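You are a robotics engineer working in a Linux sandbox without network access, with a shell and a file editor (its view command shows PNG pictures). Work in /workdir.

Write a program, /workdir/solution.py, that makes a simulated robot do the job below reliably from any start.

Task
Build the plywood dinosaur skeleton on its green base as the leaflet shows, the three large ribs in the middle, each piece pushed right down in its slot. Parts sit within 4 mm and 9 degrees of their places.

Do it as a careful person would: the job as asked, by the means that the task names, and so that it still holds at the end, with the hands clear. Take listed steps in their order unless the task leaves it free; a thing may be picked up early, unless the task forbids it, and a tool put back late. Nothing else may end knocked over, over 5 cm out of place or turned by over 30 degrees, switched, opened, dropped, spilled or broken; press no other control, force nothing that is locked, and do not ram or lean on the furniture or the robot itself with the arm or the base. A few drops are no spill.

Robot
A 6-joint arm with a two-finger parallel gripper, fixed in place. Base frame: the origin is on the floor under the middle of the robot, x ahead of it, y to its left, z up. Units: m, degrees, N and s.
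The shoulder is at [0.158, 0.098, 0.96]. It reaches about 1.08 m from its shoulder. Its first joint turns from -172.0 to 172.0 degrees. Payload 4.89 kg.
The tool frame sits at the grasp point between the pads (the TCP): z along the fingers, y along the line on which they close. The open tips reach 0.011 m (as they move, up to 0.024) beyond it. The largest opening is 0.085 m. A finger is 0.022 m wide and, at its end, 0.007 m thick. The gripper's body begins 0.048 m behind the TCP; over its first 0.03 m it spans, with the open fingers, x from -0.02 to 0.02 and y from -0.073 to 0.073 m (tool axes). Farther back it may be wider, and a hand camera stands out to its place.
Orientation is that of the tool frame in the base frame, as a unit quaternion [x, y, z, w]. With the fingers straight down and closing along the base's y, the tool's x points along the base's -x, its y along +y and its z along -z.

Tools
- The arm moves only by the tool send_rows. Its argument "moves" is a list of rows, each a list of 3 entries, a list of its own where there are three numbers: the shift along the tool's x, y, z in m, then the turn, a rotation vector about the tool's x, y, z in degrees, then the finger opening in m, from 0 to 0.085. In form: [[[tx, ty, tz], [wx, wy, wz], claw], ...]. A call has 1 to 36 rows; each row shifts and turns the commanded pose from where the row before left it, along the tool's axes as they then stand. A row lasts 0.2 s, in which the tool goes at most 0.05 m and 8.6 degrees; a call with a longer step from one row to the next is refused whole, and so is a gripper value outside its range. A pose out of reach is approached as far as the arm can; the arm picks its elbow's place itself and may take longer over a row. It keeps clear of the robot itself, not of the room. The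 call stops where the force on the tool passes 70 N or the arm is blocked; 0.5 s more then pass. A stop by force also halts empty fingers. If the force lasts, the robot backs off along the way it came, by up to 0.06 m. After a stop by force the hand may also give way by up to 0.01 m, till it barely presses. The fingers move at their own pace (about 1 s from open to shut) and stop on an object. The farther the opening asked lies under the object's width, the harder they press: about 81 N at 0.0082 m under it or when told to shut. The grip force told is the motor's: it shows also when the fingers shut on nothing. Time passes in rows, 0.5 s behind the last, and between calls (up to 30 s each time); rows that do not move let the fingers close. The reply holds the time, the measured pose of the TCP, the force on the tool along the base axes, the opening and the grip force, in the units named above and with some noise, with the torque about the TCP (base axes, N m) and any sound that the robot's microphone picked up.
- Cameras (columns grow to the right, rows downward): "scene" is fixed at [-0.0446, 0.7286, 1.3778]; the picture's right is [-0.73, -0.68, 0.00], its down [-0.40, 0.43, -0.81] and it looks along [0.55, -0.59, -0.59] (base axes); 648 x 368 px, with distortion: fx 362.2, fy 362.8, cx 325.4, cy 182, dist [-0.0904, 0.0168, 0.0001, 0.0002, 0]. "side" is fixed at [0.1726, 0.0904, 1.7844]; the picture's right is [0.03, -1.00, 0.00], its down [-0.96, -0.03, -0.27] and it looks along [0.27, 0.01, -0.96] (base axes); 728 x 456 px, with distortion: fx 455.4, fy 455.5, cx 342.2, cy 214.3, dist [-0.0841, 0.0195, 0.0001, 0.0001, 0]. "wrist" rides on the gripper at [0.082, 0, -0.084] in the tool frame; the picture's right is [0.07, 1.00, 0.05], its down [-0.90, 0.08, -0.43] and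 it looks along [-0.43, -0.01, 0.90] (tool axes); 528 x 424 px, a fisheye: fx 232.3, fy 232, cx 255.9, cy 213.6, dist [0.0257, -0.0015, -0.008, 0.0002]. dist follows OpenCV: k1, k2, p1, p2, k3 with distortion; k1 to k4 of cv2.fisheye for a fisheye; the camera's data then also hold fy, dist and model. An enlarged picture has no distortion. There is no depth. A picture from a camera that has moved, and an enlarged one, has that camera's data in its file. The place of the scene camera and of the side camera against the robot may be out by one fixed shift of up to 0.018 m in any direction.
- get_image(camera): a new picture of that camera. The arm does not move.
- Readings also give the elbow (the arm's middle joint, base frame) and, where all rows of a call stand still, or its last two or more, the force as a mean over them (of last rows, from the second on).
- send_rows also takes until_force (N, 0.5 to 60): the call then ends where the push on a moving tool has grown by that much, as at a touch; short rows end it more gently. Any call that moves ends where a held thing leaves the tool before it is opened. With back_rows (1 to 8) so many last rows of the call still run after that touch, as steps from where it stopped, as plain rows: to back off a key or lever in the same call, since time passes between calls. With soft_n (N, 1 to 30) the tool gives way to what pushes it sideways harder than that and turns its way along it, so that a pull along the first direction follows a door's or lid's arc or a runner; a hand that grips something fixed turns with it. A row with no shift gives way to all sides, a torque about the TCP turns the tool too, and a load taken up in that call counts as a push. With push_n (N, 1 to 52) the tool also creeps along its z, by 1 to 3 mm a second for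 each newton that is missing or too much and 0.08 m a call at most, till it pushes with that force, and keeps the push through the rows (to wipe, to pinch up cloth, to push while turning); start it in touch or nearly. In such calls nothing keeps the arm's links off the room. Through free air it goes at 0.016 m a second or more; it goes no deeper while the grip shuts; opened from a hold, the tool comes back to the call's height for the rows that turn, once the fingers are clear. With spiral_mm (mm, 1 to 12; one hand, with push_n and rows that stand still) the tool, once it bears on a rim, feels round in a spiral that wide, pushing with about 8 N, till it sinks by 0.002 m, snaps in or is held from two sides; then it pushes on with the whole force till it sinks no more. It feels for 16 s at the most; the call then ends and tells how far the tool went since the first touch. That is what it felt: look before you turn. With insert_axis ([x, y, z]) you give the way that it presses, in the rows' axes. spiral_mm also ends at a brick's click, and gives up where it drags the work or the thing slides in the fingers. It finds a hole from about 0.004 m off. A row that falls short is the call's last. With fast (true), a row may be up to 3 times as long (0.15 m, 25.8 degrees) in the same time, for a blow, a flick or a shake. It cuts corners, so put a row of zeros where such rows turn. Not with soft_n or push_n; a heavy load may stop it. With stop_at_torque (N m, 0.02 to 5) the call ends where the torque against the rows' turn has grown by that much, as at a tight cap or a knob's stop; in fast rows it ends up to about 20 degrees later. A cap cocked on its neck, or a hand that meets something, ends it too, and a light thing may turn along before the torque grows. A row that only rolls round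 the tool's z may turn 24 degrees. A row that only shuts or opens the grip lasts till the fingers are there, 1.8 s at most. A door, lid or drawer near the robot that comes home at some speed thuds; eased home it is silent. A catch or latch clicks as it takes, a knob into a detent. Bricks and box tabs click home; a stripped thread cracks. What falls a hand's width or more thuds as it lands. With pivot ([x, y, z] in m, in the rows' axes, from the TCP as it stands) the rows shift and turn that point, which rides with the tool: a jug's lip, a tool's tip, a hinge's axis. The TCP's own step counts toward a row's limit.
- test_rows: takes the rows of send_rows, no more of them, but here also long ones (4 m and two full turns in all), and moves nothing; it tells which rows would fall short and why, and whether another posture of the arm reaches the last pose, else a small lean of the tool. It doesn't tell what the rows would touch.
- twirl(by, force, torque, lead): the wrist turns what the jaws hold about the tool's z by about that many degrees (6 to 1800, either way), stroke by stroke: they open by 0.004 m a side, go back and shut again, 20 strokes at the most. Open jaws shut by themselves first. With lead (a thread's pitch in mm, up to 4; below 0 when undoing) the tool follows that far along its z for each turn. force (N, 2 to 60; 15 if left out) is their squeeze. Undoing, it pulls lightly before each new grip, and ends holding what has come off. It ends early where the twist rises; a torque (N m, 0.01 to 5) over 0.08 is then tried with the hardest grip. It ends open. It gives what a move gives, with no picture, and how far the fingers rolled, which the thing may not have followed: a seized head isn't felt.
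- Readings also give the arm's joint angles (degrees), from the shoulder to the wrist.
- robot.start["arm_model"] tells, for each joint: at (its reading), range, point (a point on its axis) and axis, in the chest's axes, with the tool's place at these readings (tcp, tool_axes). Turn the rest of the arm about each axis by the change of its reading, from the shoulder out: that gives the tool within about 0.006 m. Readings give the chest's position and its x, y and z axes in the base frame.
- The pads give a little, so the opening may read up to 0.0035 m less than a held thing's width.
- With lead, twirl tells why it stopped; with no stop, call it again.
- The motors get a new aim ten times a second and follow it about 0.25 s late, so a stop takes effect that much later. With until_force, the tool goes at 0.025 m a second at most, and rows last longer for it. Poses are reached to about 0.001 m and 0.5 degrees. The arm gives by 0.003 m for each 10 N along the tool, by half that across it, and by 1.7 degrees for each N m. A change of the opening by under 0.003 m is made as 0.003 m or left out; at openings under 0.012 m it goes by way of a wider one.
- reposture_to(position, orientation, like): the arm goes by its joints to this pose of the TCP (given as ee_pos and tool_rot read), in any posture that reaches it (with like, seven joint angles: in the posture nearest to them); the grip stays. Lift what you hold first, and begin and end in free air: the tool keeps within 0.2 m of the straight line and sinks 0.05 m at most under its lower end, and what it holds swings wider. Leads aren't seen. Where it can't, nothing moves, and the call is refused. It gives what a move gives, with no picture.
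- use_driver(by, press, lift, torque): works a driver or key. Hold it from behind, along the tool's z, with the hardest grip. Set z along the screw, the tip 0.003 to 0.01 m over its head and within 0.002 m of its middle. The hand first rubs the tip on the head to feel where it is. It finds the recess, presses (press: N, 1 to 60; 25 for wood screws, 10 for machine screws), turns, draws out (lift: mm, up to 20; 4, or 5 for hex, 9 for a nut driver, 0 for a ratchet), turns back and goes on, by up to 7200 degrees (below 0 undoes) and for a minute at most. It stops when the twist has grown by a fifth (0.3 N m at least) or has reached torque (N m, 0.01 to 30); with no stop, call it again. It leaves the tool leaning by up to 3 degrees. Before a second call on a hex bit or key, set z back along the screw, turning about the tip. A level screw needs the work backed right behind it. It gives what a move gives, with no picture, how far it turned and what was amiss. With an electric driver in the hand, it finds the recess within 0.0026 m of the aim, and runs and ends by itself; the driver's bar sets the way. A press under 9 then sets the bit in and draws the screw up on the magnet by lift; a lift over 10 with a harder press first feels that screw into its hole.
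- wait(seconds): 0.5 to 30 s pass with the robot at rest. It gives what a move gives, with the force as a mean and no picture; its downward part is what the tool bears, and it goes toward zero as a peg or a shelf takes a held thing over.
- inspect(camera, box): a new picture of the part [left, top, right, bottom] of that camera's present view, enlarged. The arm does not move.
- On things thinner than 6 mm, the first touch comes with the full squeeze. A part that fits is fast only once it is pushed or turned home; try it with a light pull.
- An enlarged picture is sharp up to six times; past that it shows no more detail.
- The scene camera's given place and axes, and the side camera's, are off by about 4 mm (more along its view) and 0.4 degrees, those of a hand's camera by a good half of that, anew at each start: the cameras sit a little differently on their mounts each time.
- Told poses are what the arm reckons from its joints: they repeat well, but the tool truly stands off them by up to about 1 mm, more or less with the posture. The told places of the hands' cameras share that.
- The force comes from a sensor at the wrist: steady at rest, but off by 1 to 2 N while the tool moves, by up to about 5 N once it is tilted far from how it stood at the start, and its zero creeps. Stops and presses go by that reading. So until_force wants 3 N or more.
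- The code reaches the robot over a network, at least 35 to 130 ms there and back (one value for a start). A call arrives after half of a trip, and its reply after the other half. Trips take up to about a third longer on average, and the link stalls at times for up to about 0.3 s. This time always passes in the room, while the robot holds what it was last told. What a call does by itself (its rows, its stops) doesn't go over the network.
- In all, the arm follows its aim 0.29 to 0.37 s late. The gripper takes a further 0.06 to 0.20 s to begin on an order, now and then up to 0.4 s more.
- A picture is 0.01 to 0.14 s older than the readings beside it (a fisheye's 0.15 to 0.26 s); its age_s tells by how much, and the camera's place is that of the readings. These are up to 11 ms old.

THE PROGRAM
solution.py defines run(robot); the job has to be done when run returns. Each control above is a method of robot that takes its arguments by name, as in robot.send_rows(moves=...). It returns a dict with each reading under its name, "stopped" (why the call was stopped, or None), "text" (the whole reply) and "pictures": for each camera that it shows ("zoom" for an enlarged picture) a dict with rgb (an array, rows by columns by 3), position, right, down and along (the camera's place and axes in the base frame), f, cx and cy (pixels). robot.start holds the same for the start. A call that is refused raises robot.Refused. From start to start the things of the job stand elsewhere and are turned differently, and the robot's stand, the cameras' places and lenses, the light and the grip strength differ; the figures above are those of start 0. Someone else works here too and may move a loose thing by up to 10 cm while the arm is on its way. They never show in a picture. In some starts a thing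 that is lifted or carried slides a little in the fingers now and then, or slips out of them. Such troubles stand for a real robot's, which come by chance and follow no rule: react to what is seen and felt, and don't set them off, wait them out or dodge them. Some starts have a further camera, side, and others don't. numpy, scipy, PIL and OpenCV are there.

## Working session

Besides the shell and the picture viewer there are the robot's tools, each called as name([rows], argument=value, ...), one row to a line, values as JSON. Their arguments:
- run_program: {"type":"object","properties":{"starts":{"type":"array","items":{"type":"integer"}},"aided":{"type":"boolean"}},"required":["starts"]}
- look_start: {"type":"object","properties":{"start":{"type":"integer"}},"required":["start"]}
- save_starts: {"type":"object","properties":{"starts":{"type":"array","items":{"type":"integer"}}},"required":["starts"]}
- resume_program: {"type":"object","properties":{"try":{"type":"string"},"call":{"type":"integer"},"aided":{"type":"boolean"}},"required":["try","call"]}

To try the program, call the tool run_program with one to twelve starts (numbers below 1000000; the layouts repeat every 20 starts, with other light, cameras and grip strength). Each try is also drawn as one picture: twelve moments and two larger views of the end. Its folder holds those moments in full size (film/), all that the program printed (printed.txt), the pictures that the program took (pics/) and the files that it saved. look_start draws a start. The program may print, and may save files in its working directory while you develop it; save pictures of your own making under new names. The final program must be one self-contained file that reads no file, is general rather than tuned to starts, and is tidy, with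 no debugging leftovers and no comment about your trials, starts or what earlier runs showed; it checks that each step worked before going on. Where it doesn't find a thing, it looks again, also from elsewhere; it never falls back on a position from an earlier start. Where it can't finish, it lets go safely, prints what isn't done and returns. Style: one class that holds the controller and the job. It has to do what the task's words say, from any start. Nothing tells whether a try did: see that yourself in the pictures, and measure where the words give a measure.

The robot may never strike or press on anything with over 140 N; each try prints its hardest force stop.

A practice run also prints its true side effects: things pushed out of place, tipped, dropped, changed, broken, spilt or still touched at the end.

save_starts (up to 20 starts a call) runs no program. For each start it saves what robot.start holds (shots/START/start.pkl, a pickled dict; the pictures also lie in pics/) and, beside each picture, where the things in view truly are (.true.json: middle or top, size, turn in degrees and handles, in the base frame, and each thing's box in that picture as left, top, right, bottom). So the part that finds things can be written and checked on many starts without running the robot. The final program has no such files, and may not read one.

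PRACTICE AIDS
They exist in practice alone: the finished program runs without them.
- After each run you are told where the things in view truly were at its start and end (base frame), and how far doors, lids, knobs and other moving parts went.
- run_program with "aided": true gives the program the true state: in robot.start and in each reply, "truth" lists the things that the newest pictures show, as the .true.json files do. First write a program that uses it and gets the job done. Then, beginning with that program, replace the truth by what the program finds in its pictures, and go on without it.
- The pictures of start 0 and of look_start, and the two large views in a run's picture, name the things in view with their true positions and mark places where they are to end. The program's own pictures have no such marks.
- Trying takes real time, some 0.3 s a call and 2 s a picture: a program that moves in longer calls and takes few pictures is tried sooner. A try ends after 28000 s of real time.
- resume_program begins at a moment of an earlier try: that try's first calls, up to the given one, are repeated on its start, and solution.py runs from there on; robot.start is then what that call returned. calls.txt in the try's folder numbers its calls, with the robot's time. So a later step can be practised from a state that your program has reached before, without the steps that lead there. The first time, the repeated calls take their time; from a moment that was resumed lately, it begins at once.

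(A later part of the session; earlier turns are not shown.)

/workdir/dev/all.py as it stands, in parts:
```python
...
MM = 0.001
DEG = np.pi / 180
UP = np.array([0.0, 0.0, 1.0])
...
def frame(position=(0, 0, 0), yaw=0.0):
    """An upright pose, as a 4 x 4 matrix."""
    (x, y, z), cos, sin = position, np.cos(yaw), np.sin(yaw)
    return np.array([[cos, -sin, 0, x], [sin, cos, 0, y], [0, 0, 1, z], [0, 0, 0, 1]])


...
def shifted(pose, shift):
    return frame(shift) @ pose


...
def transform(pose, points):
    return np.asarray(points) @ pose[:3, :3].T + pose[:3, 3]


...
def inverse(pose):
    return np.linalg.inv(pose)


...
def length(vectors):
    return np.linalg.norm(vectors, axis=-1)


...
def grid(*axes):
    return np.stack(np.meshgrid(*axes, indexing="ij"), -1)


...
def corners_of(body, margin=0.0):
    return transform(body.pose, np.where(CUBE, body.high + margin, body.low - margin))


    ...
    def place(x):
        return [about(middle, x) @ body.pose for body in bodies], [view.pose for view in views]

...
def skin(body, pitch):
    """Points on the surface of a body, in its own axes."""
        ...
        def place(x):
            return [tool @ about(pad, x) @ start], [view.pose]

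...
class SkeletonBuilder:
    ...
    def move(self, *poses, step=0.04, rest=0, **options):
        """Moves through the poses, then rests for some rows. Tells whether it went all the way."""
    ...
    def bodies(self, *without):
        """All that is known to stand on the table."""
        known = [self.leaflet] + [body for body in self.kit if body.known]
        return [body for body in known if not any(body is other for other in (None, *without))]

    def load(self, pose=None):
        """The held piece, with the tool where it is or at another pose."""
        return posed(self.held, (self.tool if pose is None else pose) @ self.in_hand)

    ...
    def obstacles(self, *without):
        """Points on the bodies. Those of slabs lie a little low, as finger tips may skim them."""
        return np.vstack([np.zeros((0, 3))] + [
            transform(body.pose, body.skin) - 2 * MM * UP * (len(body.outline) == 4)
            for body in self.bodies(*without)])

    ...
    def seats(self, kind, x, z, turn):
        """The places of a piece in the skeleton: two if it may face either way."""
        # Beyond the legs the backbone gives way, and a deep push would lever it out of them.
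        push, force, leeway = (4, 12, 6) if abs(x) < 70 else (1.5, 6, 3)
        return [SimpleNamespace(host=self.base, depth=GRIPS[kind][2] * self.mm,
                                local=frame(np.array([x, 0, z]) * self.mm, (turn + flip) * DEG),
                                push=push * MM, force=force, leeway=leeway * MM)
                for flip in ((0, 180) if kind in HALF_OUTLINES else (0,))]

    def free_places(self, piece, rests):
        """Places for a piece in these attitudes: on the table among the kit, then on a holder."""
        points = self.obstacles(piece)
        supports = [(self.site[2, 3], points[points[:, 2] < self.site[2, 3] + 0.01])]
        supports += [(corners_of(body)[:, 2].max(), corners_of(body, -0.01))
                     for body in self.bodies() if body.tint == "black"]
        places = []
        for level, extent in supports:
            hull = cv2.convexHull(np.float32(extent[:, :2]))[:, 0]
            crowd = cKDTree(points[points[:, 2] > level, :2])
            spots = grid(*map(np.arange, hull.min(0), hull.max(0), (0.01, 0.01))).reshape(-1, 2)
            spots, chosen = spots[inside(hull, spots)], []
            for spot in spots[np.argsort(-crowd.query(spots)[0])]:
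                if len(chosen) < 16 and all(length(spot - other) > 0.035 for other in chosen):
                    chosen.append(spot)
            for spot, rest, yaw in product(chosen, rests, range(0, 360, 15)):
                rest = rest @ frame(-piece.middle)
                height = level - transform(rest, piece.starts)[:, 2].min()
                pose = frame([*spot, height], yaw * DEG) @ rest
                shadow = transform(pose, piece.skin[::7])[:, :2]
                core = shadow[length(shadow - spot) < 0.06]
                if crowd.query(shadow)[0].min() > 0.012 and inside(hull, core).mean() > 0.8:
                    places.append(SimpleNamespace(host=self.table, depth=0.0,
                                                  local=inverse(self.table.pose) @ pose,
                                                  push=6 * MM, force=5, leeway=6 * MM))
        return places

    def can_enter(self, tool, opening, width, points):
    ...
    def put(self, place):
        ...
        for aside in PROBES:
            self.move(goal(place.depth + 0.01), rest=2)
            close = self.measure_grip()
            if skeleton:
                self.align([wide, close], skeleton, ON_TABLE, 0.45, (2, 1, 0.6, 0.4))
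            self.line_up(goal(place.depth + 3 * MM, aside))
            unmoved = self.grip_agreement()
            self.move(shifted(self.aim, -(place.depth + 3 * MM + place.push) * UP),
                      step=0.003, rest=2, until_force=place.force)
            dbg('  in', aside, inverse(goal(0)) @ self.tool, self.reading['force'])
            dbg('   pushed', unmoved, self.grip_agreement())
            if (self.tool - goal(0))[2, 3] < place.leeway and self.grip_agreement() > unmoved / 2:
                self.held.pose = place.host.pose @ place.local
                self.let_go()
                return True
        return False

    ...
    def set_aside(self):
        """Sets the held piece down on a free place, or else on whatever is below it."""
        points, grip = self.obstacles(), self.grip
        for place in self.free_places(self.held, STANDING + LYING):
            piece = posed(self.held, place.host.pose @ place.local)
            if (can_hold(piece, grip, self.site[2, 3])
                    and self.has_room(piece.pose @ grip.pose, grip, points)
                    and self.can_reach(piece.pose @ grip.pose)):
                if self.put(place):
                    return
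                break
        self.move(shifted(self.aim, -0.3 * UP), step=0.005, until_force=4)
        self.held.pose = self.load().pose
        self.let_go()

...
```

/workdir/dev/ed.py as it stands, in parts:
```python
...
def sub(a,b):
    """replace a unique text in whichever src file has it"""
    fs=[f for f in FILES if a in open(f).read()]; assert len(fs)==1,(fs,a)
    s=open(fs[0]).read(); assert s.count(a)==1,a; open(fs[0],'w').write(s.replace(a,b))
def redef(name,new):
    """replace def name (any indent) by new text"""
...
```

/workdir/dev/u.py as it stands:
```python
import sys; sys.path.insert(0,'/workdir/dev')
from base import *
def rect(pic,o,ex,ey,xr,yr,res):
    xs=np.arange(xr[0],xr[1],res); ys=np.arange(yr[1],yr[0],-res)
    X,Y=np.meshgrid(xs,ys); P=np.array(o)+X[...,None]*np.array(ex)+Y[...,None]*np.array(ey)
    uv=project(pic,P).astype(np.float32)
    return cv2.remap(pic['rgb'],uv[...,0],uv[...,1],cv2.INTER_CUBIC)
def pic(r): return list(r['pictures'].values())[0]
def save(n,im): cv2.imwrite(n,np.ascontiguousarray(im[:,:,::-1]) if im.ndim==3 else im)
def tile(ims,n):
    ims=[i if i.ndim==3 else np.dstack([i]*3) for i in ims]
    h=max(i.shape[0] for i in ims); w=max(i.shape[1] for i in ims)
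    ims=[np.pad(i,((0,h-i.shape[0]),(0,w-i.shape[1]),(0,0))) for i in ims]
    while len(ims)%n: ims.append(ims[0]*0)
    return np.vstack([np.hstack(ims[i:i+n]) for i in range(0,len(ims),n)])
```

```bash
cd /workdir && cat src/c_vision.py; cat dev/mk.sh dev/ed.py dev/final.py dev/drop.py
```

```text
def frame(position=(0, 0, 0), yaw=0.0):
    """An upright pose, as a 4 x 4 matrix."""
    (x, y, z), cos, sin = position, np.cos(yaw), np.sin(yaw)
    return np.array([[cos, -sin, 0, x], [sin, cos, 0, y], [0, 0, 1, z], [0, 0, 0, 1]])


def nudge(step):
    """The pose for a shift followed by a rotation vector."""
    pose = np.eye(4)
    pose[:3, :3] = cv2.Rodrigues(np.array(step[3:6], float))[0]
    pose[:3, 3] = step[:3]
    return pose


def shifted(pose, shift):
    return frame(shift) @ pose


def about(point, step):
    """A nudge that turns about the given point."""
    return frame(point) @ nudge(step) @ frame(-np.asarray(point))


def transform(pose, points):
    return np.asarray(points) @ pose[:3, :3].T + pose[:3, 3]


def transform_each(poses, points):
    return points @ poses[:, :3, :3].transpose(0, 2, 1) + poses[:, None, :3, 3]


def nudges(point, steps):
    """A pose for each of many steps, all turning about the given point."""
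    poses = np.tile(np.eye(4), (len(steps), 1, 1))
    poses[:, :3, :3] = Rotation.from_rotvec(steps[:, 3:]).as_matrix()
    poses[:, :3, 3] = steps[:, :3] + point - poses[:, :3, :3] @ point
    return poses


def axes_at(position, x, z):
    pose = frame(position)
    pose[:3, :3] = np.array([x, np.cross(z, x), z]).T
    return pose


def inverse(pose):
    return np.linalg.inv(pose)


def yaw_of(pose):
    return np.arctan2(pose[1, 0], pose[0, 0])


def turn_between(first, second):
    """The rotation vector from one pose to another, in the first one's axes."""
    return Rotation.from_matrix(first[:3, :3].T @ second[:3, :3]).as_rotvec()


def length(vectors):
    return np.linalg.norm(vectors, axis=-1)


def unit(vectors):
    return vectors / np.maximum(length(vectors), 1e-12)[..., None]


def grid(*axes):
    return np.stack(np.meshgrid(*axes, indexing="ij"), -1)


def outline_of(kind):
    text = HALF_OUTLINES.get(kind) or OUTLINES[kind]
    points = np.array([pair.split(",") for pair in text.split()], float)
    if kind in HALF_OUTLINES:
        points = np.vstack([points, points[points[:, 0] > 0][::-1] * [-1, 1]])
    return points


def prism(outline, thickness, pose, tint=None):
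    """A body with an anticlockwise outline in its x, z plane and a thickness along its y."""
    count = len(outline)
    corners = np.insert(outline, 1, 0, axis=1)
    following = np.roll(corners, -1, axis=0)
    rims = unit(np.cross([0, 1, 0], following - corners))
    face = np.tile([0.0, 1.0, 0.0], (count, 1))
    half = face * thickness / 2
    body = SimpleNamespace(
        outline=outline, thickness=thickness, pose=pose, tint=tint,
        low=(corners - half).min(0), high=(corners + half).max(0),
        middle=(corners.min(0) + corners.max(0)) / 2,
        starts=np.vstack([corners + half, corners - half, corners - half]),
        ends=np.vstack([following + half, following - half, corners + half]),
        first_faces=np.vstack([face, -face, np.roll(rims, 1, axis=0)]),
        second_faces=np.vstack([rims, rims, rims]))
    if tint:
        body.skin = skin(body, {"wood": 3, "white": 12}.get(tint, 6) * MM)
    return body


def block(size, pose, tint=None):
    """A box that stands on its origin."""
    x, y, z = size
    return prism(np.array([[-x / 2, 0], [x / 2, 0], [x / 2, z], [-x / 2, z]]), y, pose, tint)


def changed(thing, **changes):
    return SimpleNamespace(**{**vars(thing), **changes})


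def posed(thing, pose):
    return changed(thing, pose=pose)


def inside(outline, points):
    """Which points of the plane lie within an outline."""
    a, b = outline, np.roll(outline, -1, axis=0)
    x, z = points[:, :1], points[:, 1:]
    spans = (a[:, 1] > z) != (b[:, 1] > z)
    slope = (b[:, 0] - a[:, 0]) / np.where(a[:, 1] == b[:, 1], 1, b[:, 1] - a[:, 1])
    return (spans & (x < a[:, 0] + (z - a[:, 1]) * slope)).sum(1) % 2 == 1


def cross2(a, b):
    return a[..., 0] * b[..., 1] - a[..., 1] * b[..., 0]


def blocked(starts, ends, bodies):
    """Which of the straight lines from starts to ends pass through one of the bodies."""
    hit = np.zeros(len(starts), bool)
    for body in bodies:
        back = inverse(body.pose)
        origin = transform(back, starts)
        way = transform(back, ends) - origin + 1e-12
        low, high = (body.low - origin) / way, (body.high - origin) / way
        enter = np.maximum(np.minimum(low, high).max(1), 0)
        leave = np.minimum(np.maximum(low, high).min(1), 1)
        near = np.flatnonzero((enter < leave) & ~hit)
        if body.outline is None:
            hit[near] = True
        elif len(near):
            first = (origin + way * enter[:, None])[near, ::2]
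            span = (way * (leave - enter)[:, None])[near, None, ::2]
            sides = np.roll(body.outline, -1, axis=0) - body.outline
            gap = body.outline - first[:, None]
            divisor = cross2(span, sides) + 1e-30
            s, t = cross2(gap, sides) / divisor, cross2(gap, span) / divisor
            crossing = ((s > 0) & (s < 1) & (t > 0) & (t < 1)).any(1)
            hit[near] = crossing | inside(body.outline, first)
    return hit


def view_of(picture, correction=np.eye(4), screens=(), paper=0.0):
    """A picture with its lens, its pose, the bodies that hide a part of it, and its tints."""
    pose = np.eye(4)
    axes = np.array([picture["right"], picture["down"], picture["along"]]).T
    pose[:3, :3] = Rotation.from_matrix(axes).as_matrix()
    pose[:3, 3] = picture["position"]
    rgb = cv2.GaussianBlur(np.asarray(picture["rgb"], np.float32), (0, 0), 0.7)
    red, green, blue = np.moveaxis(np.log(rgb + 10), 2, 0)
    light = (red + green + blue) / 3
    warmth = red - 0.35 * green - 0.65 * blue - paper
    return SimpleNamespace(
        rgb=rgb, pose=pose @ correction, screens=list(screens),
        tints={"wood": warmth, "white": light, "black": warmth - light,
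               "green": np.minimum(green - (red + blue) / 2, 2 * (green - red))},
        focal=np.array([picture["f"], picture.get("fy", picture["f"])]),
        centre=np.array([picture["cx"], picture["cy"]]) - 0.5,
        size=np.array(rgb.shape[1::-1]),
        dist=picture.get("dist"), fisheye=picture.get("model") == "fisheye")


def project(view, points, pose=None):
    """Pixels of points, seen from the view's own pose or from another one."""
    local = transform(inverse(view.pose if pose is None else pose), points)
    flat, depth, k = local[..., :2], local[..., 2:], view.dist
    if view.fisheye:
        radius = length(flat)[..., None] + 1e-12
        angle = np.minimum(np.arctan2(radius, depth), 1.5)
        flat = flat / radius * angle * np.polyval([k[3], k[2], k[1], k[0], 1], angle ** 2)
    else:
        flat = flat / np.maximum(depth, 1e-3)
        if k is not None:
            square = np.minimum((flat ** 2).sum(-1, keepdims=True), 2)
            flat = flat * np.polyval([k[4], k[1], k[0], 1], square)
    return flat * view.focal + view.centre


def rays_of(view, pixels):
    """The directions in which the view sees these pixels."""
    flat = (np.reshape(pixels, (-1, 1, 2)) - view.centre) / view.focal
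    undistort = cv2.fisheye.undistortPoints if view.fisheye else cv2.undistortPoints
    local = np.insert(undistort(flat, np.eye(3), view.dist)[:, 0], 2, 1, axis=1)
    return unit(local) @ view.pose[:3, :3].T


def in_picture(view, pixels, margin=2):
    within = ((pixels > margin) & (pixels < view.size - 1 - margin)).all(-1)
    if view.fisheye:
        within &= length(pixels - view.centre) < 0.48 * view.size[0] - margin
    return within


def sample(image, pixels):
    """The image's values at any array of pixels."""
    flat = np.asarray(pixels, np.float32).reshape(-1, 2)
    padded = np.pad(flat, ((0, 1024 - len(flat) % 1024), (0, 0))).reshape(-1, 1024, 2)
    values = cv2.remap(image, padded, None, cv2.INTER_LINEAR, borderMode=cv2.BORDER_REPLICATE)
    channels = image.shape[2:]
    return values.reshape(-1, *channels)[:len(flat)].reshape(pixels.shape[:-1] + channels)


def pixels_per_metre(view, body):
    middle = transform(body.pose, body.middle)
    return view.focal[0] / length(middle - view.pose[:3, 3])


def edge_points(view, body, bodies, spacing=5):
    """Points on the edges of a body that the view shows, with outward normals in the picture."""
    eye = view.pose[:3, 3]
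    scale = pixels_per_metre(view, body)
    counts = np.maximum(length(body.ends - body.starts) * scale / spacing, 1).astype(int)
    edge = np.repeat(np.arange(len(counts)), counts)
    share = (np.arange(len(edge)) - (np.cumsum(counts) - counts)[edge] + 1) / (counts[edge] + 1)
    along = (body.ends - body.starts)[edge]
    local = body.starts[edge] + share[:, None] * along
    first, second = body.first_faces[edge], body.second_faces[edge]
    sight = unit(transform(inverse(body.pose), eye) - local)
    facing = np.array([(first * sight).sum(1), (second * sight).sum(1)]) > 0
    outer = facing[0] != facing[1]
    keep = outer | (facing[0] & ((first * second).sum(1) < np.cos(14 * DEG)))
    local, along, outer = local[keep], unit(along[keep]), outer[keep]
    outward = unit(first + second)[keep]
    points = transform(body.pose, local)
    beside = transform(body.pose, local + 0.1 * MM * outward)
    pixels = project(view, points)
    stretch = project(view, transform(body.pose, local + 0.1 * MM * along)) - pixels
    normals = unit(stretch)[:, ::-1] * [1, -1]
    normals *= np.where((normals * (project(view, beside) - pixels)).sum(1) < 0, -1, 1)[:, None]
    seen = in_picture(view, pixels, 4) & (length(stretch) > 0.02 * MM * scale)
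    seen[seen] = ~blocked(beside[seen], eye, bodies + view.screens)
    alike = [other for other in bodies if other.tint == body.tint]
    clear = outer & seen
    clear[clear] = ~blocked(beside[clear], 2 * beside[clear] - eye, alike)
    return SimpleNamespace(local=local[seen], pixels=pixels[seen], normals=normals[seen],
                           clear=clear[seen], scale=scale)


def find_edges(image, pixels, normals, reach, least):
    """How far along each normal the image has an edge, and whether it has one at all.

    In an image of one channel, only an edge at which the value falls counts.
    """
    reach = int(np.ceil(reach))
    steps = np.arange(-reach - 2, reach + 3)
    line = pixels[:, None] + steps[:, None] * normals[:, None]
    across = normals[:, None, ::-1] * [1.3, -1.3]
    profile = sum(sample(image, line + side * across) for side in (-1, 0, 1)) / 3
    slope = profile[:, :-2] - profile[:, 2:]
    if image.ndim == 3:
        slope = length(slope)
    before, here, after = slope[:, :-2], slope[:, 1:-1], slope[:, 2:]
    peaks = (here >= before) & (here > after) & (here > least)
    merit = peaks * np.sqrt(np.abs(here)) * np.exp(-(steps[2:-2] / reach) ** 2)
    best = np.arange(len(pixels)), merit.argmax(1)
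    bend = np.minimum(before[best] - 2 * here[best] + after[best], -1e-6)
    found = peaks[best]
    return found * (best[1] - reach + 0.5 * (before[best] - after[best]) / bend), found


def match_edges(view, body, bodies, reach):
    """Pairs points on a body's edges with edges in the picture.

    From afar only the outer edges are used, by the body's colour; close by, all of them.
    """
    edges = edge_points(view, body, bodies)
    pixels, normals = edges.pixels, edges.normals
    span = max(reach * edges.scale, 2)
    if reach > 0.9 * MM:
        offsets, found = find_edges(view.tints[body.tint], pixels, normals, span, 0.07)
        found &= edges.clear
    else:
        offsets, found = find_edges(view.rgb, pixels, normals, span, 7)
        a, b = cKDTree(pixels).query_pairs(5, output_type="ndarray").T
        gap = np.abs(((pixels[a] - pixels[b]) * normals[a]).sum(1))
        crowded = (np.abs((normals[a] * normals[b]).sum(1)) > 0.9) & (gap > 0.7) & (gap < 3.5)
        found[a[crowded]] = found[b[crowded]] = False
    targets = pixels + offsets[:, None] * normals
    return edges.local[found], targets[found], normals[found], span


def fit(views, bodies, place, spread, others=(), reaches=(4, 2, 1, 0.6, 0.4)):
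    """Least squares fit of bodies to the edges in the views.

    place(x) gives the poses of the bodies and of the cameras, spread tells how far from zero
    each x may be, and reaches how far (mm) edges are sought in each round.
    """
    spread = np.asarray(spread, float)
    x = np.zeros(len(spread))
    for reach in reaches:
        poses, cameras = place(x * spread)
        now = [posed(body, pose) for body, pose in zip(bodies, poses)]
        matches = [(i, j, *match_edges(posed(view, cameras[i]), body, now + list(others),
                                       reach * MM))
                   for i, view in enumerate(views) for j, body in enumerate(now)]

        def misses(x):
            poses, cameras = place(x * spread)
            return np.concatenate([
                ((project(views[i], transform(poses[j], local), cameras[i]) - targets)
                 * normals).sum(1) for i, j, local, targets, normals, _ in matches])

        spans = np.concatenate([np.full(len(match[2]), match[5]) for match in matches])
        miss = misses(x)
        slopes = np.array([(misses(x + 1e-3 * step) - miss) / 1e-3 for step in np.eye(len(x))]).T
        for tighten in (0.7, 0.5, 0.35, 0.25, 0.2, 0.15):
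            width = np.maximum(spans * tighten, 0.5)
            weighted = slopes.T / (1 + (miss / width) ** 2) ** 2
            x = x - np.linalg.solve(weighted @ slopes + np.eye(len(x)), weighted @ miss + x)
            miss = misses(x)
    return x * spread


def agreement(views, bodies, others=(), doubt=10):
    """The share of the bodies' outer edges that the views show where the poses put them.

    It tends to a half where there are fewer edge points to check than doubt.
    """
    hits = []
    for view in views:
        for body in bodies:
            edges = edge_points(view, body, [*bodies, *others])
            span = 0.6 * MM * edges.scale + 1
            offsets, found = find_edges(view.tints[body.tint], edges.pixels, edges.normals,
                                        span, 0.06)
            hits.extend((found & (np.abs(offsets) < span))[edges.clear])
    return (np.sum(hits) + doubt / 2) / (len(hits) + doubt)


def green_patches(view):
    """Green things taken for the base, the likeliest first: the pose that its size suggests."""
    red, green, blue = np.moveaxis(np.log(cv2.GaussianBlur(view.rgb, (0, 0), 1) + 10), 2, 0)
    greenness = np.minimum(green - red - np.median(green - red) + 0.1,
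                           green - blue - np.median(green - blue))
    mask = cv2.morphologyEx((greenness > 0.25).astype(np.uint8), cv2.MORPH_OPEN, np.ones((3, 3)))
    labels, count = ndimage.label(mask)
    merits = ndimage.sum(greenness ** 2, labels, np.arange(1, count + 1))
    poses = []
    for index in np.argsort(-merits)[:3]:
        hull = cv2.convexHull(np.argwhere(labels == index + 1)[:, ::-1].astype(np.float32))
        rays = rays_of(view, hull)
        if len(hull) > 3 and rays[:, 2].max() < -0.1:
            (x, y), (a, b), angle = cv2.minAreaRect(np.float32(rays[:, :2] / -rays[:, 2:]))
            drop = np.sqrt(BASE[0] * BASE[1] / (a * b)) * MM
            poses.append(frame(view.pose[:3, 3] + drop * np.array([x, y, -1]),
                               (angle + 90 * (b > a)) * DEG))
    return poses


def meeting_point(lines):
    """The point nearest to lines that are each given by two points."""
    across = [np.eye(3) - np.outer(unit(b - a), unit(b - a)) for a, b in lines]
    return np.linalg.solve(sum(across), sum(m @ a for m, (a, _) in zip(across, lines)))


def corners_of(body, margin=0.0):
    return transform(body.pose, np.where(CUBE, body.high + margin, body.low - margin))


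def lowest(bodies):
    return min(corners_of(body)[:, 2].min() for body in bodies)


def middle_of(body):
    return transform(body.pose, body.middle)


def is_near(body, pose, distance, angle):
    return (length(middle_of(body) - transform(pose, body.middle)) < distance
            and length(turn_between(body.pose, pose)) < angle)


def tip_reach(opening):
    """How far the finger tips stand out beyond the TCP."""
    return np.interp(opening, [0, 0.02, 0.04, 0.06, 0.085], [23.7, 23.4, 21.7, 18.3, 11]) * MM


def backed_off(tool):
    """The pose from which the hand comes to a grip, and to which it leaves it."""
    return tool @ frame(-APPROACH * UP)


def boxes_at(pose, spans, margin=0.0):
    """Boxes that are given by their spans in mm along the axes of a pose."""
    return [SimpleNamespace(pose=pose, low=box[:, 0], high=box[:, 1], outline=None)
            for box in np.array(spans) * MM + [-margin, margin]]


def hand_boxes(tool, opening, margin=0.0):
    """Boxes around the fingers, the gripper and, last, its camera."""
    tip, inner = tip_reach(opening) / MM, opening / 2 / MM
    finger = [((-11, 11), (inner, inner + 7.5), (tip - 38, tip)),
              ((-8, 8), (inner + 7, inner + 14), (tip - 38, tip - 6)),
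              ((-14, 14), (inner, inner + 31), (tip - 58, tip - 36)),
              ((-20, 20), (4, min(inner + 62, 73)), (-95, tip - 52))]
    other_finger = [(x, (-y[1], -y[0]), z) for x, y, z in finger]
    body = [((-20, 20), (-40, 40), (-80, -48)), ((-42, 42), (-44, 44), (-310, -76)),
            ((-60, -40), (-25, 25), (-125, -78)), ((42, 110), (-20, 20), (-130, -74))]
    return boxes_at(tool, finger + other_finger + body, margin)
#!/bin/bash
# mk.sh [extra files]: builds a dev solution.py with logging
cd /workdir; cat src/[a-z]_*.py "$@" dev/logwrap.py > solution.py; python3 -m py_compile solution.py
import glob,re
FILES=sorted(glob.glob('/workdir/src/[a-z]_*.py'))
def sub(a,b):
    """replace a unique text in whichever src file has it"""
    fs=[f for f in FILES if a in open(f).read()]; assert len(fs)==1,(fs,a)
    s=open(fs[0]).read(); assert s.count(a)==1,a; open(fs[0],'w').write(s.replace(a,b))
def redef(name,new):
    """replace def name (any indent) by new text"""
    f,=[f for f in FILES if re.search(rf'^ {{0,4}}def {name}\(',open(f).read(),re.M)]
    L=open(f).read().split('\n')
    i=next(i for i,l in enumerate(L) if re.match(rf' {{0,4}}def {name}\(',l)); ind=len(L[i])-len(L[i].lstrip())
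    j=i+1
    while j<len(L) and (not L[j].strip() or len(L[j])-len(L[j].lstrip())>ind): j+=1
    while not L[j-1].strip(): j-=1
    L[i:j]=new.strip('\n').split('\n') if new else []
    open(f,'w').write('\n'.join(L))
#!/usr/bin/env python3
"""Builds the final solution.py (no dev lines)."""
import glob,re,ast
src=''.join(open(f).read() for f in sorted(glob.glob('/workdir/src/[a-z]_*.py')))
out=[]
for l in src.split('\n'):
    if re.search(r'\b(dbg|tr)\(',l) or l.rstrip().endswith('# dev'): continue
    out.append(l)
s='\n'.join(out)
ast.parse(s)
open('/workdir/solution.py','w').write(s)
for i,l in enumerate(out,1):
    if len(l)>100: print('long',i,len(l))
print(len(out),'lines')

DROP = lambda n, kind: True
class Dropper(SkeletonBuilder):
    n = 0
    armed = False
    def put(self, place):
        grip = self.grip
        if not self.armed:
            return super().put(place)
        self.armed = False
        goal = self.raised(place.host.pose @ place.local @ inverse(self.in_hand))
        rows = self.rows_through(self.crossing(self.aim, goal, goal[2, 3], 5))
        k = int(self.rng.integers(2, 11)) if self.rng.random() < 0.75 else int(self.rng.integers(5, len(rows)))
        k = min(k, len(rows) - 1, 32)
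        rows = rows[:k + 3]
        for r in rows[k:]: r[2] = float(min(grip.width + 0.02, OPEN))
        self.held.pose, self.held = self.held.pose, None
        self.reading = self.robot.send_rows(moves=rows)
        self.piece.pose = self.tool @ self.in_hand
        self.aim = self.tool
        dbg('DROPPED', k, len(self.robot.log))
        raise InterruptedError
    def pick(self, piece, grip):
        self.piece = piece
        return super().pick(piece, grip)
    def add(self, kind, *a):
        self.n += 1
        if self.n == 1: self.rng = np.random.default_rng(int(self.mm * 1e9) % 1000)
        self.armed = DROP(self.n, kind)
        try:
            super().add(kind, *a)
        except RuntimeError as e:
            dbg('FAILED', e, len(self.robot.log)); print('FAILED', self.n, e)
            self.piece.kind += ' lost'
            if self.n <= 3 or kind == 'skull': raise
def run(robot):
    Dropper(robot).build()
```

```bash
cd /workdir && cat dev/logwrap.py dev/rep.py
```

```text
import pickle as _pk, traceback as _tb
class _Log:
    def __init__(s,r):
        s._r=r; s.start=r.start; s.Refused=r.Refused; s.log=[('start',{},r.start)]
    def __getattr__(s,n):
        f=getattr(s._r,n)
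        def g(**k):
            rep=f(**k); s.log.append((n,k,rep)); return rep
        return g
_run=run
def run(robot):
    w=_Log(robot)
    try: _run(w)
    except Exception: _tb.print_exc(file=__import__('sys').stdout)
    finally: _pk.dump(w.log,open('log.pkl','wb'))
def dbg(*a):
    def f(x):
        if isinstance(x,np.ndarray) and x.shape==(4,4):
            return '<'+' '.join(f'{v:.1f}' for v in x[:3,3]*1000)+' | '+' '.join(f'{v:.1f}' for v in Rotation.from_matrix(x[:3,:3]).as_rotvec(degrees=True))+'>'
        if isinstance(x,np.ndarray): return str(np.round(x,3).tolist())
        if isinstance(x,(float,np.floating)): return f'{x:.4g}'
        return str(x)
    print(*map(f,a),file=open('dbg.txt','a'))
def sounds(r): return [l for l in r['text'].split('\n') if not l.startswith(('time','ee_pos','tool_rot','force','torque','grip_w','grasp_f','joint','elbow','chest','stopped'))]
def tr(self, piece):
    r = self.robot.log[-1][2]
    c = middle_of(piece)
    for t in r.get('truth') or []:
        if t['name'].endswith(piece.kind) and length(c - t['centre']) < 0.015:
            dbg('      truth', (t['centre'] - c) @ piece.pose[:3, :3] * 1000, t['tilt'], np.arccos(piece.pose[2, 2]) / DEG)
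def describe(B,p,c):
    g=c.grip
    return f"{'seat' if c.place.host is B.base else 'up' if c.pose[2,2]>.9 else 'flat'} w{g.width*1e3:.0f} at{(g.point[::2]*1e3).round().astype(int)} l{np.arccos(min(-(p.pose@g.pose)[2,2],1))/DEG:.0f}/{np.arccos(min(-(c.pose@g.pose)[2,2],1))/DEG:.0f} f{g.flaw:.1f} c{c.cost:.0f}"
_states=[]
def _snap(name):
    f=getattr(SkeletonBuilder,name)
    def g(self,piece,*a):
        if piece.group=='loose' or name=='search':
            _states.append((len(self.robot.log),name,[b is piece for b in self.kit].index(True),_pk.dumps({k:v for k,v in vars(self).items() if k not in('robot','lens','reading')}|{'reading':{k:v for k,v in self.reading.items() if k!='pictures'}})))
            _pk.dump(_states,open('states.pkl','wb'))
        return f(self,piece,*a)
    setattr(SkeletonBuilder,name,g)
_snap('search'); _snap('plan')
#!/usr/bin/env python3
"""rep.py NNN : short report on runs (uses truth of the last pictures if aided)"""
import sys,glob,re,os
for d in sorted(glob.glob(f'/workdir/runs/{sys.argv[1]}_start*'),key=lambda d:int(d.split('start')[1])):
    if len(sys.argv)>2 and d.split('start')[1] not in sys.argv[2:]: continue
    L=open(d+'/dbg.txt').read().split('\n') if os.path.exists(d+'/dbg.txt') else []
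    print('==',os.path.basename(d),'steps',sum(l.startswith('STEP') for l in L),open(d+'/printed.txt').read().strip()[-700:])
    step=''; n=0
    for l in L:
        if l.startswith('STEP'): n+=1; step=f'{n}:'; continue
        t=l.strip(); f=[float(x) for x in re.findall(r'-?\d+\.?\d*(?:e-?\d+)?',t)]
        show=False
        if t.startswith('fit'): show=f[1]<0.68 or max(map(abs,f[2:5]))>2.5
        elif t.startswith('truth'): show=max(map(abs,f[:3]))>2
        elif t.startswith('slid'): show=max(map(abs,f[:3]))>2
        elif t.startswith('in '): show=f[4]<-2
        elif t.startswith('shut'): show=abs(f[0]-f[1])>0.001 or f[11]>3
        elif t.startswith('miss'): show=False
        elif t.startswith('held'): show=f[0]<0.6
        elif t.startswith('pushed'): show=f[1]<0.75*f[0]
        elif t.startswith('upright'): show=max(f)<0.7
        elif t.startswith(('base','leaflet','rib holder','leg holder','backbone holder','table')): show=False
        else: show=bool(t)
        if show: print('  ',step,t[:230])
```

```bash
cd /workdir/dev && python3 - <<'EOF'
from ed import *
sub('''                                push=push * MM, force=force, leeway=leeway * MM)''',
    '''                                push=push * MM, pace=3 * MM, force=force, leeway=leeway * MM)''')
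redef('free_places','''
    def free_places(self, piece, rests):
        """Places for a piece in these attitudes: on the table among the kit, then on a holder."""
        points = self.obstacles(piece)
        supports = [(self.site[2, 3], points[points[:, 2] < self.site[2, 3] + 0.01])]
        supports += [(corners_of(body)[:, 2].max(), corners_of(body))
                     for body in self.bodies() if body.tint == "black"]
        places = []
        for level, extent in supports:
            hull = cv2.convexHull(np.float32(extent[:, :2]))[:, 0]
            crowd = cKDTree(points[points[:, 2] > level, :2])
            spots = grid(*map(np.arange, hull.min(0), hull.max(0), (0.01, 0.01))).reshape(-1, 2)
            chosen = []
            for spot in spots[np.argsort(-crowd.query(spots)[0])]:
                if (len(chosen) < 16 and cv2.pointPolygonTest(hull, spot.tolist(), True) > 0.045
                        and all(length(spot - other) > 0.035 for other in chosen)):
                    chosen.append(spot)
            for spot, rest, yaw in product(chosen, rests, range(0, 360, 15)):
                rest = rest @ frame(-piece.middle)
                height = level - transform(rest, piece.starts)[:, 2].min()
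                pose = frame([*spot, height], yaw * DEG) @ rest
                if crowd.query(transform(pose, piece.skin[::7])[:, :2])[0].min() > 0.012:
                    places.append(SimpleNamespace(
                        host=self.table, depth=0.0, local=inverse(self.table.pose) @ pose,
                        push=6 * MM, pace=1 * MM, force=5, leeway=6 * MM))
        return places
''')
sub('''                      step=0.003, rest=2, until_force=place.force)''','''                      step=place.pace, rest=2, until_force=place.force)''')
sub('''self.move(shifted(self.aim, -0.3 * UP), step=0.005, until_force=4)''','''self.move(shifted(self.aim, -0.3 * UP), step=1.5 * MM, until_force=4)''')
EOF
cd /workdir; for d in runs/0{20,21,22,23,24,25,30}_start*; do ls $d | tr '\n' ' '; break; done; echo; grep -h -i "hardest" -r runs/030_start4/*.txt | head
```

```text
calls.txt film film.png pics printed.txt solution.py 
```

```bash
cd /workdir && cat dev/t22.py dev/stats.py; sed -n 1,80p dev/lib.py
```

```text
# t22.py run c0 c1 [name]: readings
from lib import *
run,c0,c1=sys.argv[1],int(sys.argv[2]),int(sys.argv[3]); L,out=load(run); name=sys.argv[4] if len(sys.argv)>4 else '-'
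for i in range(c0,c1+1):
    n,k,r=L[i]; t=[(t['centre'],t['yaw'],t['tilt']) for t in r.get('truth') or [] if t['name'].endswith(name)]
    if 'ee_pos' in r: print(i,n[:5],len(k.get('moves',[])),r['time'],r['ee_pos'],r['force'],r['grip_width'],r['grasp_force'],(r['stopped'] or '')[:50],[l for l in r['text'].split('\n') if 'heard' in l])
    else: print(i,n,t)
# per step: fit of the piece in its seat after letting go, and the number of probes
import glob,re,sys,numpy as np
np.set_printoptions(suppress=True,linewidth=200)
R={}
for d in sorted(sum([glob.glob(f'/workdir/runs/{a}*') for a in sys.argv[1:]],[])):
    L=open(d+'/dbg.txt').read().split('\n'); n=0; pr=0
    for i,l in enumerate(L):
        if l.startswith('STEP'): n+=1; pr=0
        if l.startswith('  in '):
            pr+=1
            i+=L[i+1].strip().startswith('pushed')
            if L[i+1].strip().startswith('fit'):
                f=[float(x) for x in re.findall(r'-?\d+\.?\d*',L[i+1])]; g=[float(x) for x in re.findall(r'-?\d+\.?\d*',l)]
                if f[1]>0.5: R.setdefault(n,[]).append(f[1:]+[pr,g[4],g[-1]])
for n,r in sorted(R.items()):
    r=np.array(r); print(n,len(r),'mean',r.mean(0).round(2),'std',r.std(0)[1:4].round(2),'min',r[:,0].min(),'probes',r[:,7].max())
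import glob,pickle,json,sys,time
exec(compile(''.join(open(f).read() for f in sorted(glob.glob('/workdir/src/[a-z]_*.py'))),'/workdir/dev/all.py','exec'))
open('/workdir/dev/all.py','w').write(''.join(open(f).read() for f in sorted(glob.glob('/workdir/src/[a-z]_*.py'))))
from u import save,tile,pic
KS=np.array([0.9828,0.9564,0.972,0.9781,1.0674,1.111,1.0372,1.0826,1.0534,1.0493,0.9664,0.953,0.9769,1.0789,1.0379,1.1021,1.0652,1.094,0.9885,1.0024])/1.029
def draw(view,bodies,others=(),z=1):
    im=np.clip(view.rgb,0,255).astype(np.uint8); im=cv2.resize(im,None,fx=z,fy=z)
    for b in bodies:
        e=edge_points(view,b,list(bodies)+list(others))
        for p,c in zip(e.pixels,e.clear):
            q=(p+0.5)*z-0.5
            cv2.circle(im,(int(q[0]*16),int(q[1]*16)),10,(0,255,0) if c else (0,255,255),-1,cv2.LINE_AA,4)
    return im
def load(run):
    L=pickle.load(open(f'/workdir/runs/{run}/log.pkl','rb')); out=[]
    for i,(n,k,r) in enumerate(L):
        if 'ee_pos' in r:
            tool=frame(r['ee_pos']); tool[:3,:3]=Rotation.from_quat(r['tool_rot']).as_matrix(); w=r['grip_width']
        if n in('inspect','get_image'):
            out.append(SimpleNamespace(call=i,kind=n,camera=k['camera'],pic=pic(r),tool=tool,width=w,truth=r.get('truth')))
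    return L,out
def V(o,corr=np.eye(4),paper=0.0):
    v=view_of(o.pic,corr,hand_boxes(o.tool,o.width,MM)[:-1],paper); v.tool=o.tool; return v
def truth(s):
    T={}
    for c in('scene','wrist','side'):
        for t in json.load(open(f'/workdir/shots/{s%20}/pics/000_{c}.true.json'))['things']: T[(t['name'],tuple(t['centre']))]=t
    return list(T.values())
def six(T): return np.r_[T[:3,3]*1000,Rotation.from_matrix(T[:3,:3]).as_rotvec(degrees=True)].round(2)
np.set_printoptions(suppress=True,linewidth=200)

def true_bodies(s,things=None):
    k=KS[s%20]*MM; out=[]
    for t in things or truth(s):
        kind=t['name'].replace('dinosaur ','')
        if kind in GRIPS: b=prism(outline_of(kind)*k,(SKULL_THICKNESS if kind=='skull' else PLY)*k,np.eye(4),'wood')
        elif kind in('leg holder','rib holder'): b=block(np.array([200,230,16])*k,np.eye(4),'black')
        elif kind=='skeleton base': b=block(np.array(BASE)*k,np.eye(4),'green')
        else: continue
        b.kind=kind; b.pose=frame(t['centre'],(t['yaw']+180)*DEG)@frame(-b.middle); out.append(b)
    return out
def union(obs,s=None):
    T={}
    for t in [t for o in obs for t in o.truth or []]+(truth(s) if s is not None else []):
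        if not any(u['name']==t['name'] and length(np.subtract(u['centre'],t['centre']))<0.01 for u in T.values()): T[len(T)]=t
    return list(T.values())
def dbg(*a): print(*[np.round(x,3) if isinstance(x,(np.ndarray,float)) else x for x in a])
def calib(run):
    import re
    l=open(f'/workdir/runs/{run}/dbg.txt').read().split('\n')
    n=[float(x) for x in re.findall(r'-?\d+\.?\d*',next(x for x in l if x.startswith('base')))]
    return SimpleNamespace(base=frame(np.array(n[:3])*MM,n[5]*DEG),k=n[6],corr=nudge([*np.array(n[7:10])*MM,*np.array(n[10:13])*DEG]),paper=float(next(x for x in l if x.startswith('leaflet')).split()[-1]))
class Fake:
    Refused=KeyError
    def __init__(s,start): s.start=start; s.log=[]
    def test_rows(s,**k): return {'text':''}
def fake(run):
    """builder with the kit as surveyed in a run"""
    import re
    s=int(run.split('start')[1]); c=calib(run); l=open(f'/workdir/runs/{run}/dbg.txt').read().split('\n')
    def pose(name):
        n=[float(x) for x in re.findall(r'-?\d+\.?\d*',next(x for x in l if x.startswith(name)).split('<')[1])]; return nudge([*np.array(n[:3])*MM,*np.array(n[3:6])*DEG])
    B=SkeletonBuilder(Fake(pickle.load(open(f'/workdir/shots/{s%40}/start.pkl','rb')))); B.mm=c.k*MM; B.paper=c.paper; B.correction=c.corr
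    B.base=block(np.array(BASE)*B.mm,c.base,'green'); B.site=B.site_at(B.base.pose[:3,3]); B.draw_kit()
    for g in HOLDERS:
        for b in B.members(g): b.pose=pose(g)@b.drawn; b.known=True
    w=float(next(x for x in l if x.startswith('leaflet')).split()[1]); B.leaflet=prism(np.array(LEAFLET)*w,w,pose('leaflet'),'white')
    return B
def describe(B,p,c):
    g=c.grip
    return f"{'seat' if c.place.host is B.base else 'up' if c.pose[2,2]>.9 else 'flat'} w{g.width*1e3:.0f} at{(g.point[::2]*1e3).round().astype(int)} l{np.arccos(min(-(p.pose@g.pose)[2,2],1))/DEG:.0f}/{np.arccos(min(-(c.pose@g.pose)[2,2],1))/DEG:.0f} f{g.flaw:.1f} c{c.cost:.0f}"
def state(run,call,name=None):
    """builder and piece at the last search/plan at or before call"""
    S=[s for s in pickle.load(open(f'/workdir/runs/{run}/states.pkl','rb')) if s[0]<=call and name in(None,s[1])][-1]
    B=SkeletonBuilder(Fake(pickle.load(open(f'/workdir/shots/{int(run.split("start")[1])%40}/start.pkl','rb')))); vars(B).update(pickle.loads(S[3]))
    return B,B.kit[S[2]]
```

```bash
cd /workdir/dev && cat > t40.py <<'EOF'
import glob,pickle,sys,re,numpy as np
for d in sorted(sum([glob.glob(f'/workdir/runs/{a}*') for a in sys.argv[1:]],[])):
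    try: L=pickle.load(open(d+'/log.pkl','rb'))
    except Exception as e: print(d,e); continue
    out=[]
    for i,(n,k,r) in enumerate(L):
        if r.get('stopped'):
            out.append((i,r['stopped'][:110],round(np.linalg.norm(k['moves'][0][0])*1000,1),np.round(r['force'],0).tolist()))
    print(d,len(out))
    for o in out:
        f=[float(x) for x in re.findall(r'\d+\.?\d*',o[1])]
        if not f or max(f)>15 or np.linalg.norm(o[3])>15: print('   ',o)
EOF
timeout 500 python3 t40.py 030_start4 030_start3 | cut -c1-220 | head -70
```

```text
/workdir/runs/030_start3 14
/workdir/runs/030_start4 20
    (145, 'stopped in row 18: the held thing left the tool; the commanded pose is now the measured one', np.float64(37.4), [0.0, -0.0, 0.0])
    (1706, 'stopped in row 5: the force on the tool passed its limit at 113 N (the readings are from after the stop); the ', np.float64(2.3), [2.0, 0.0, 1.0])
```

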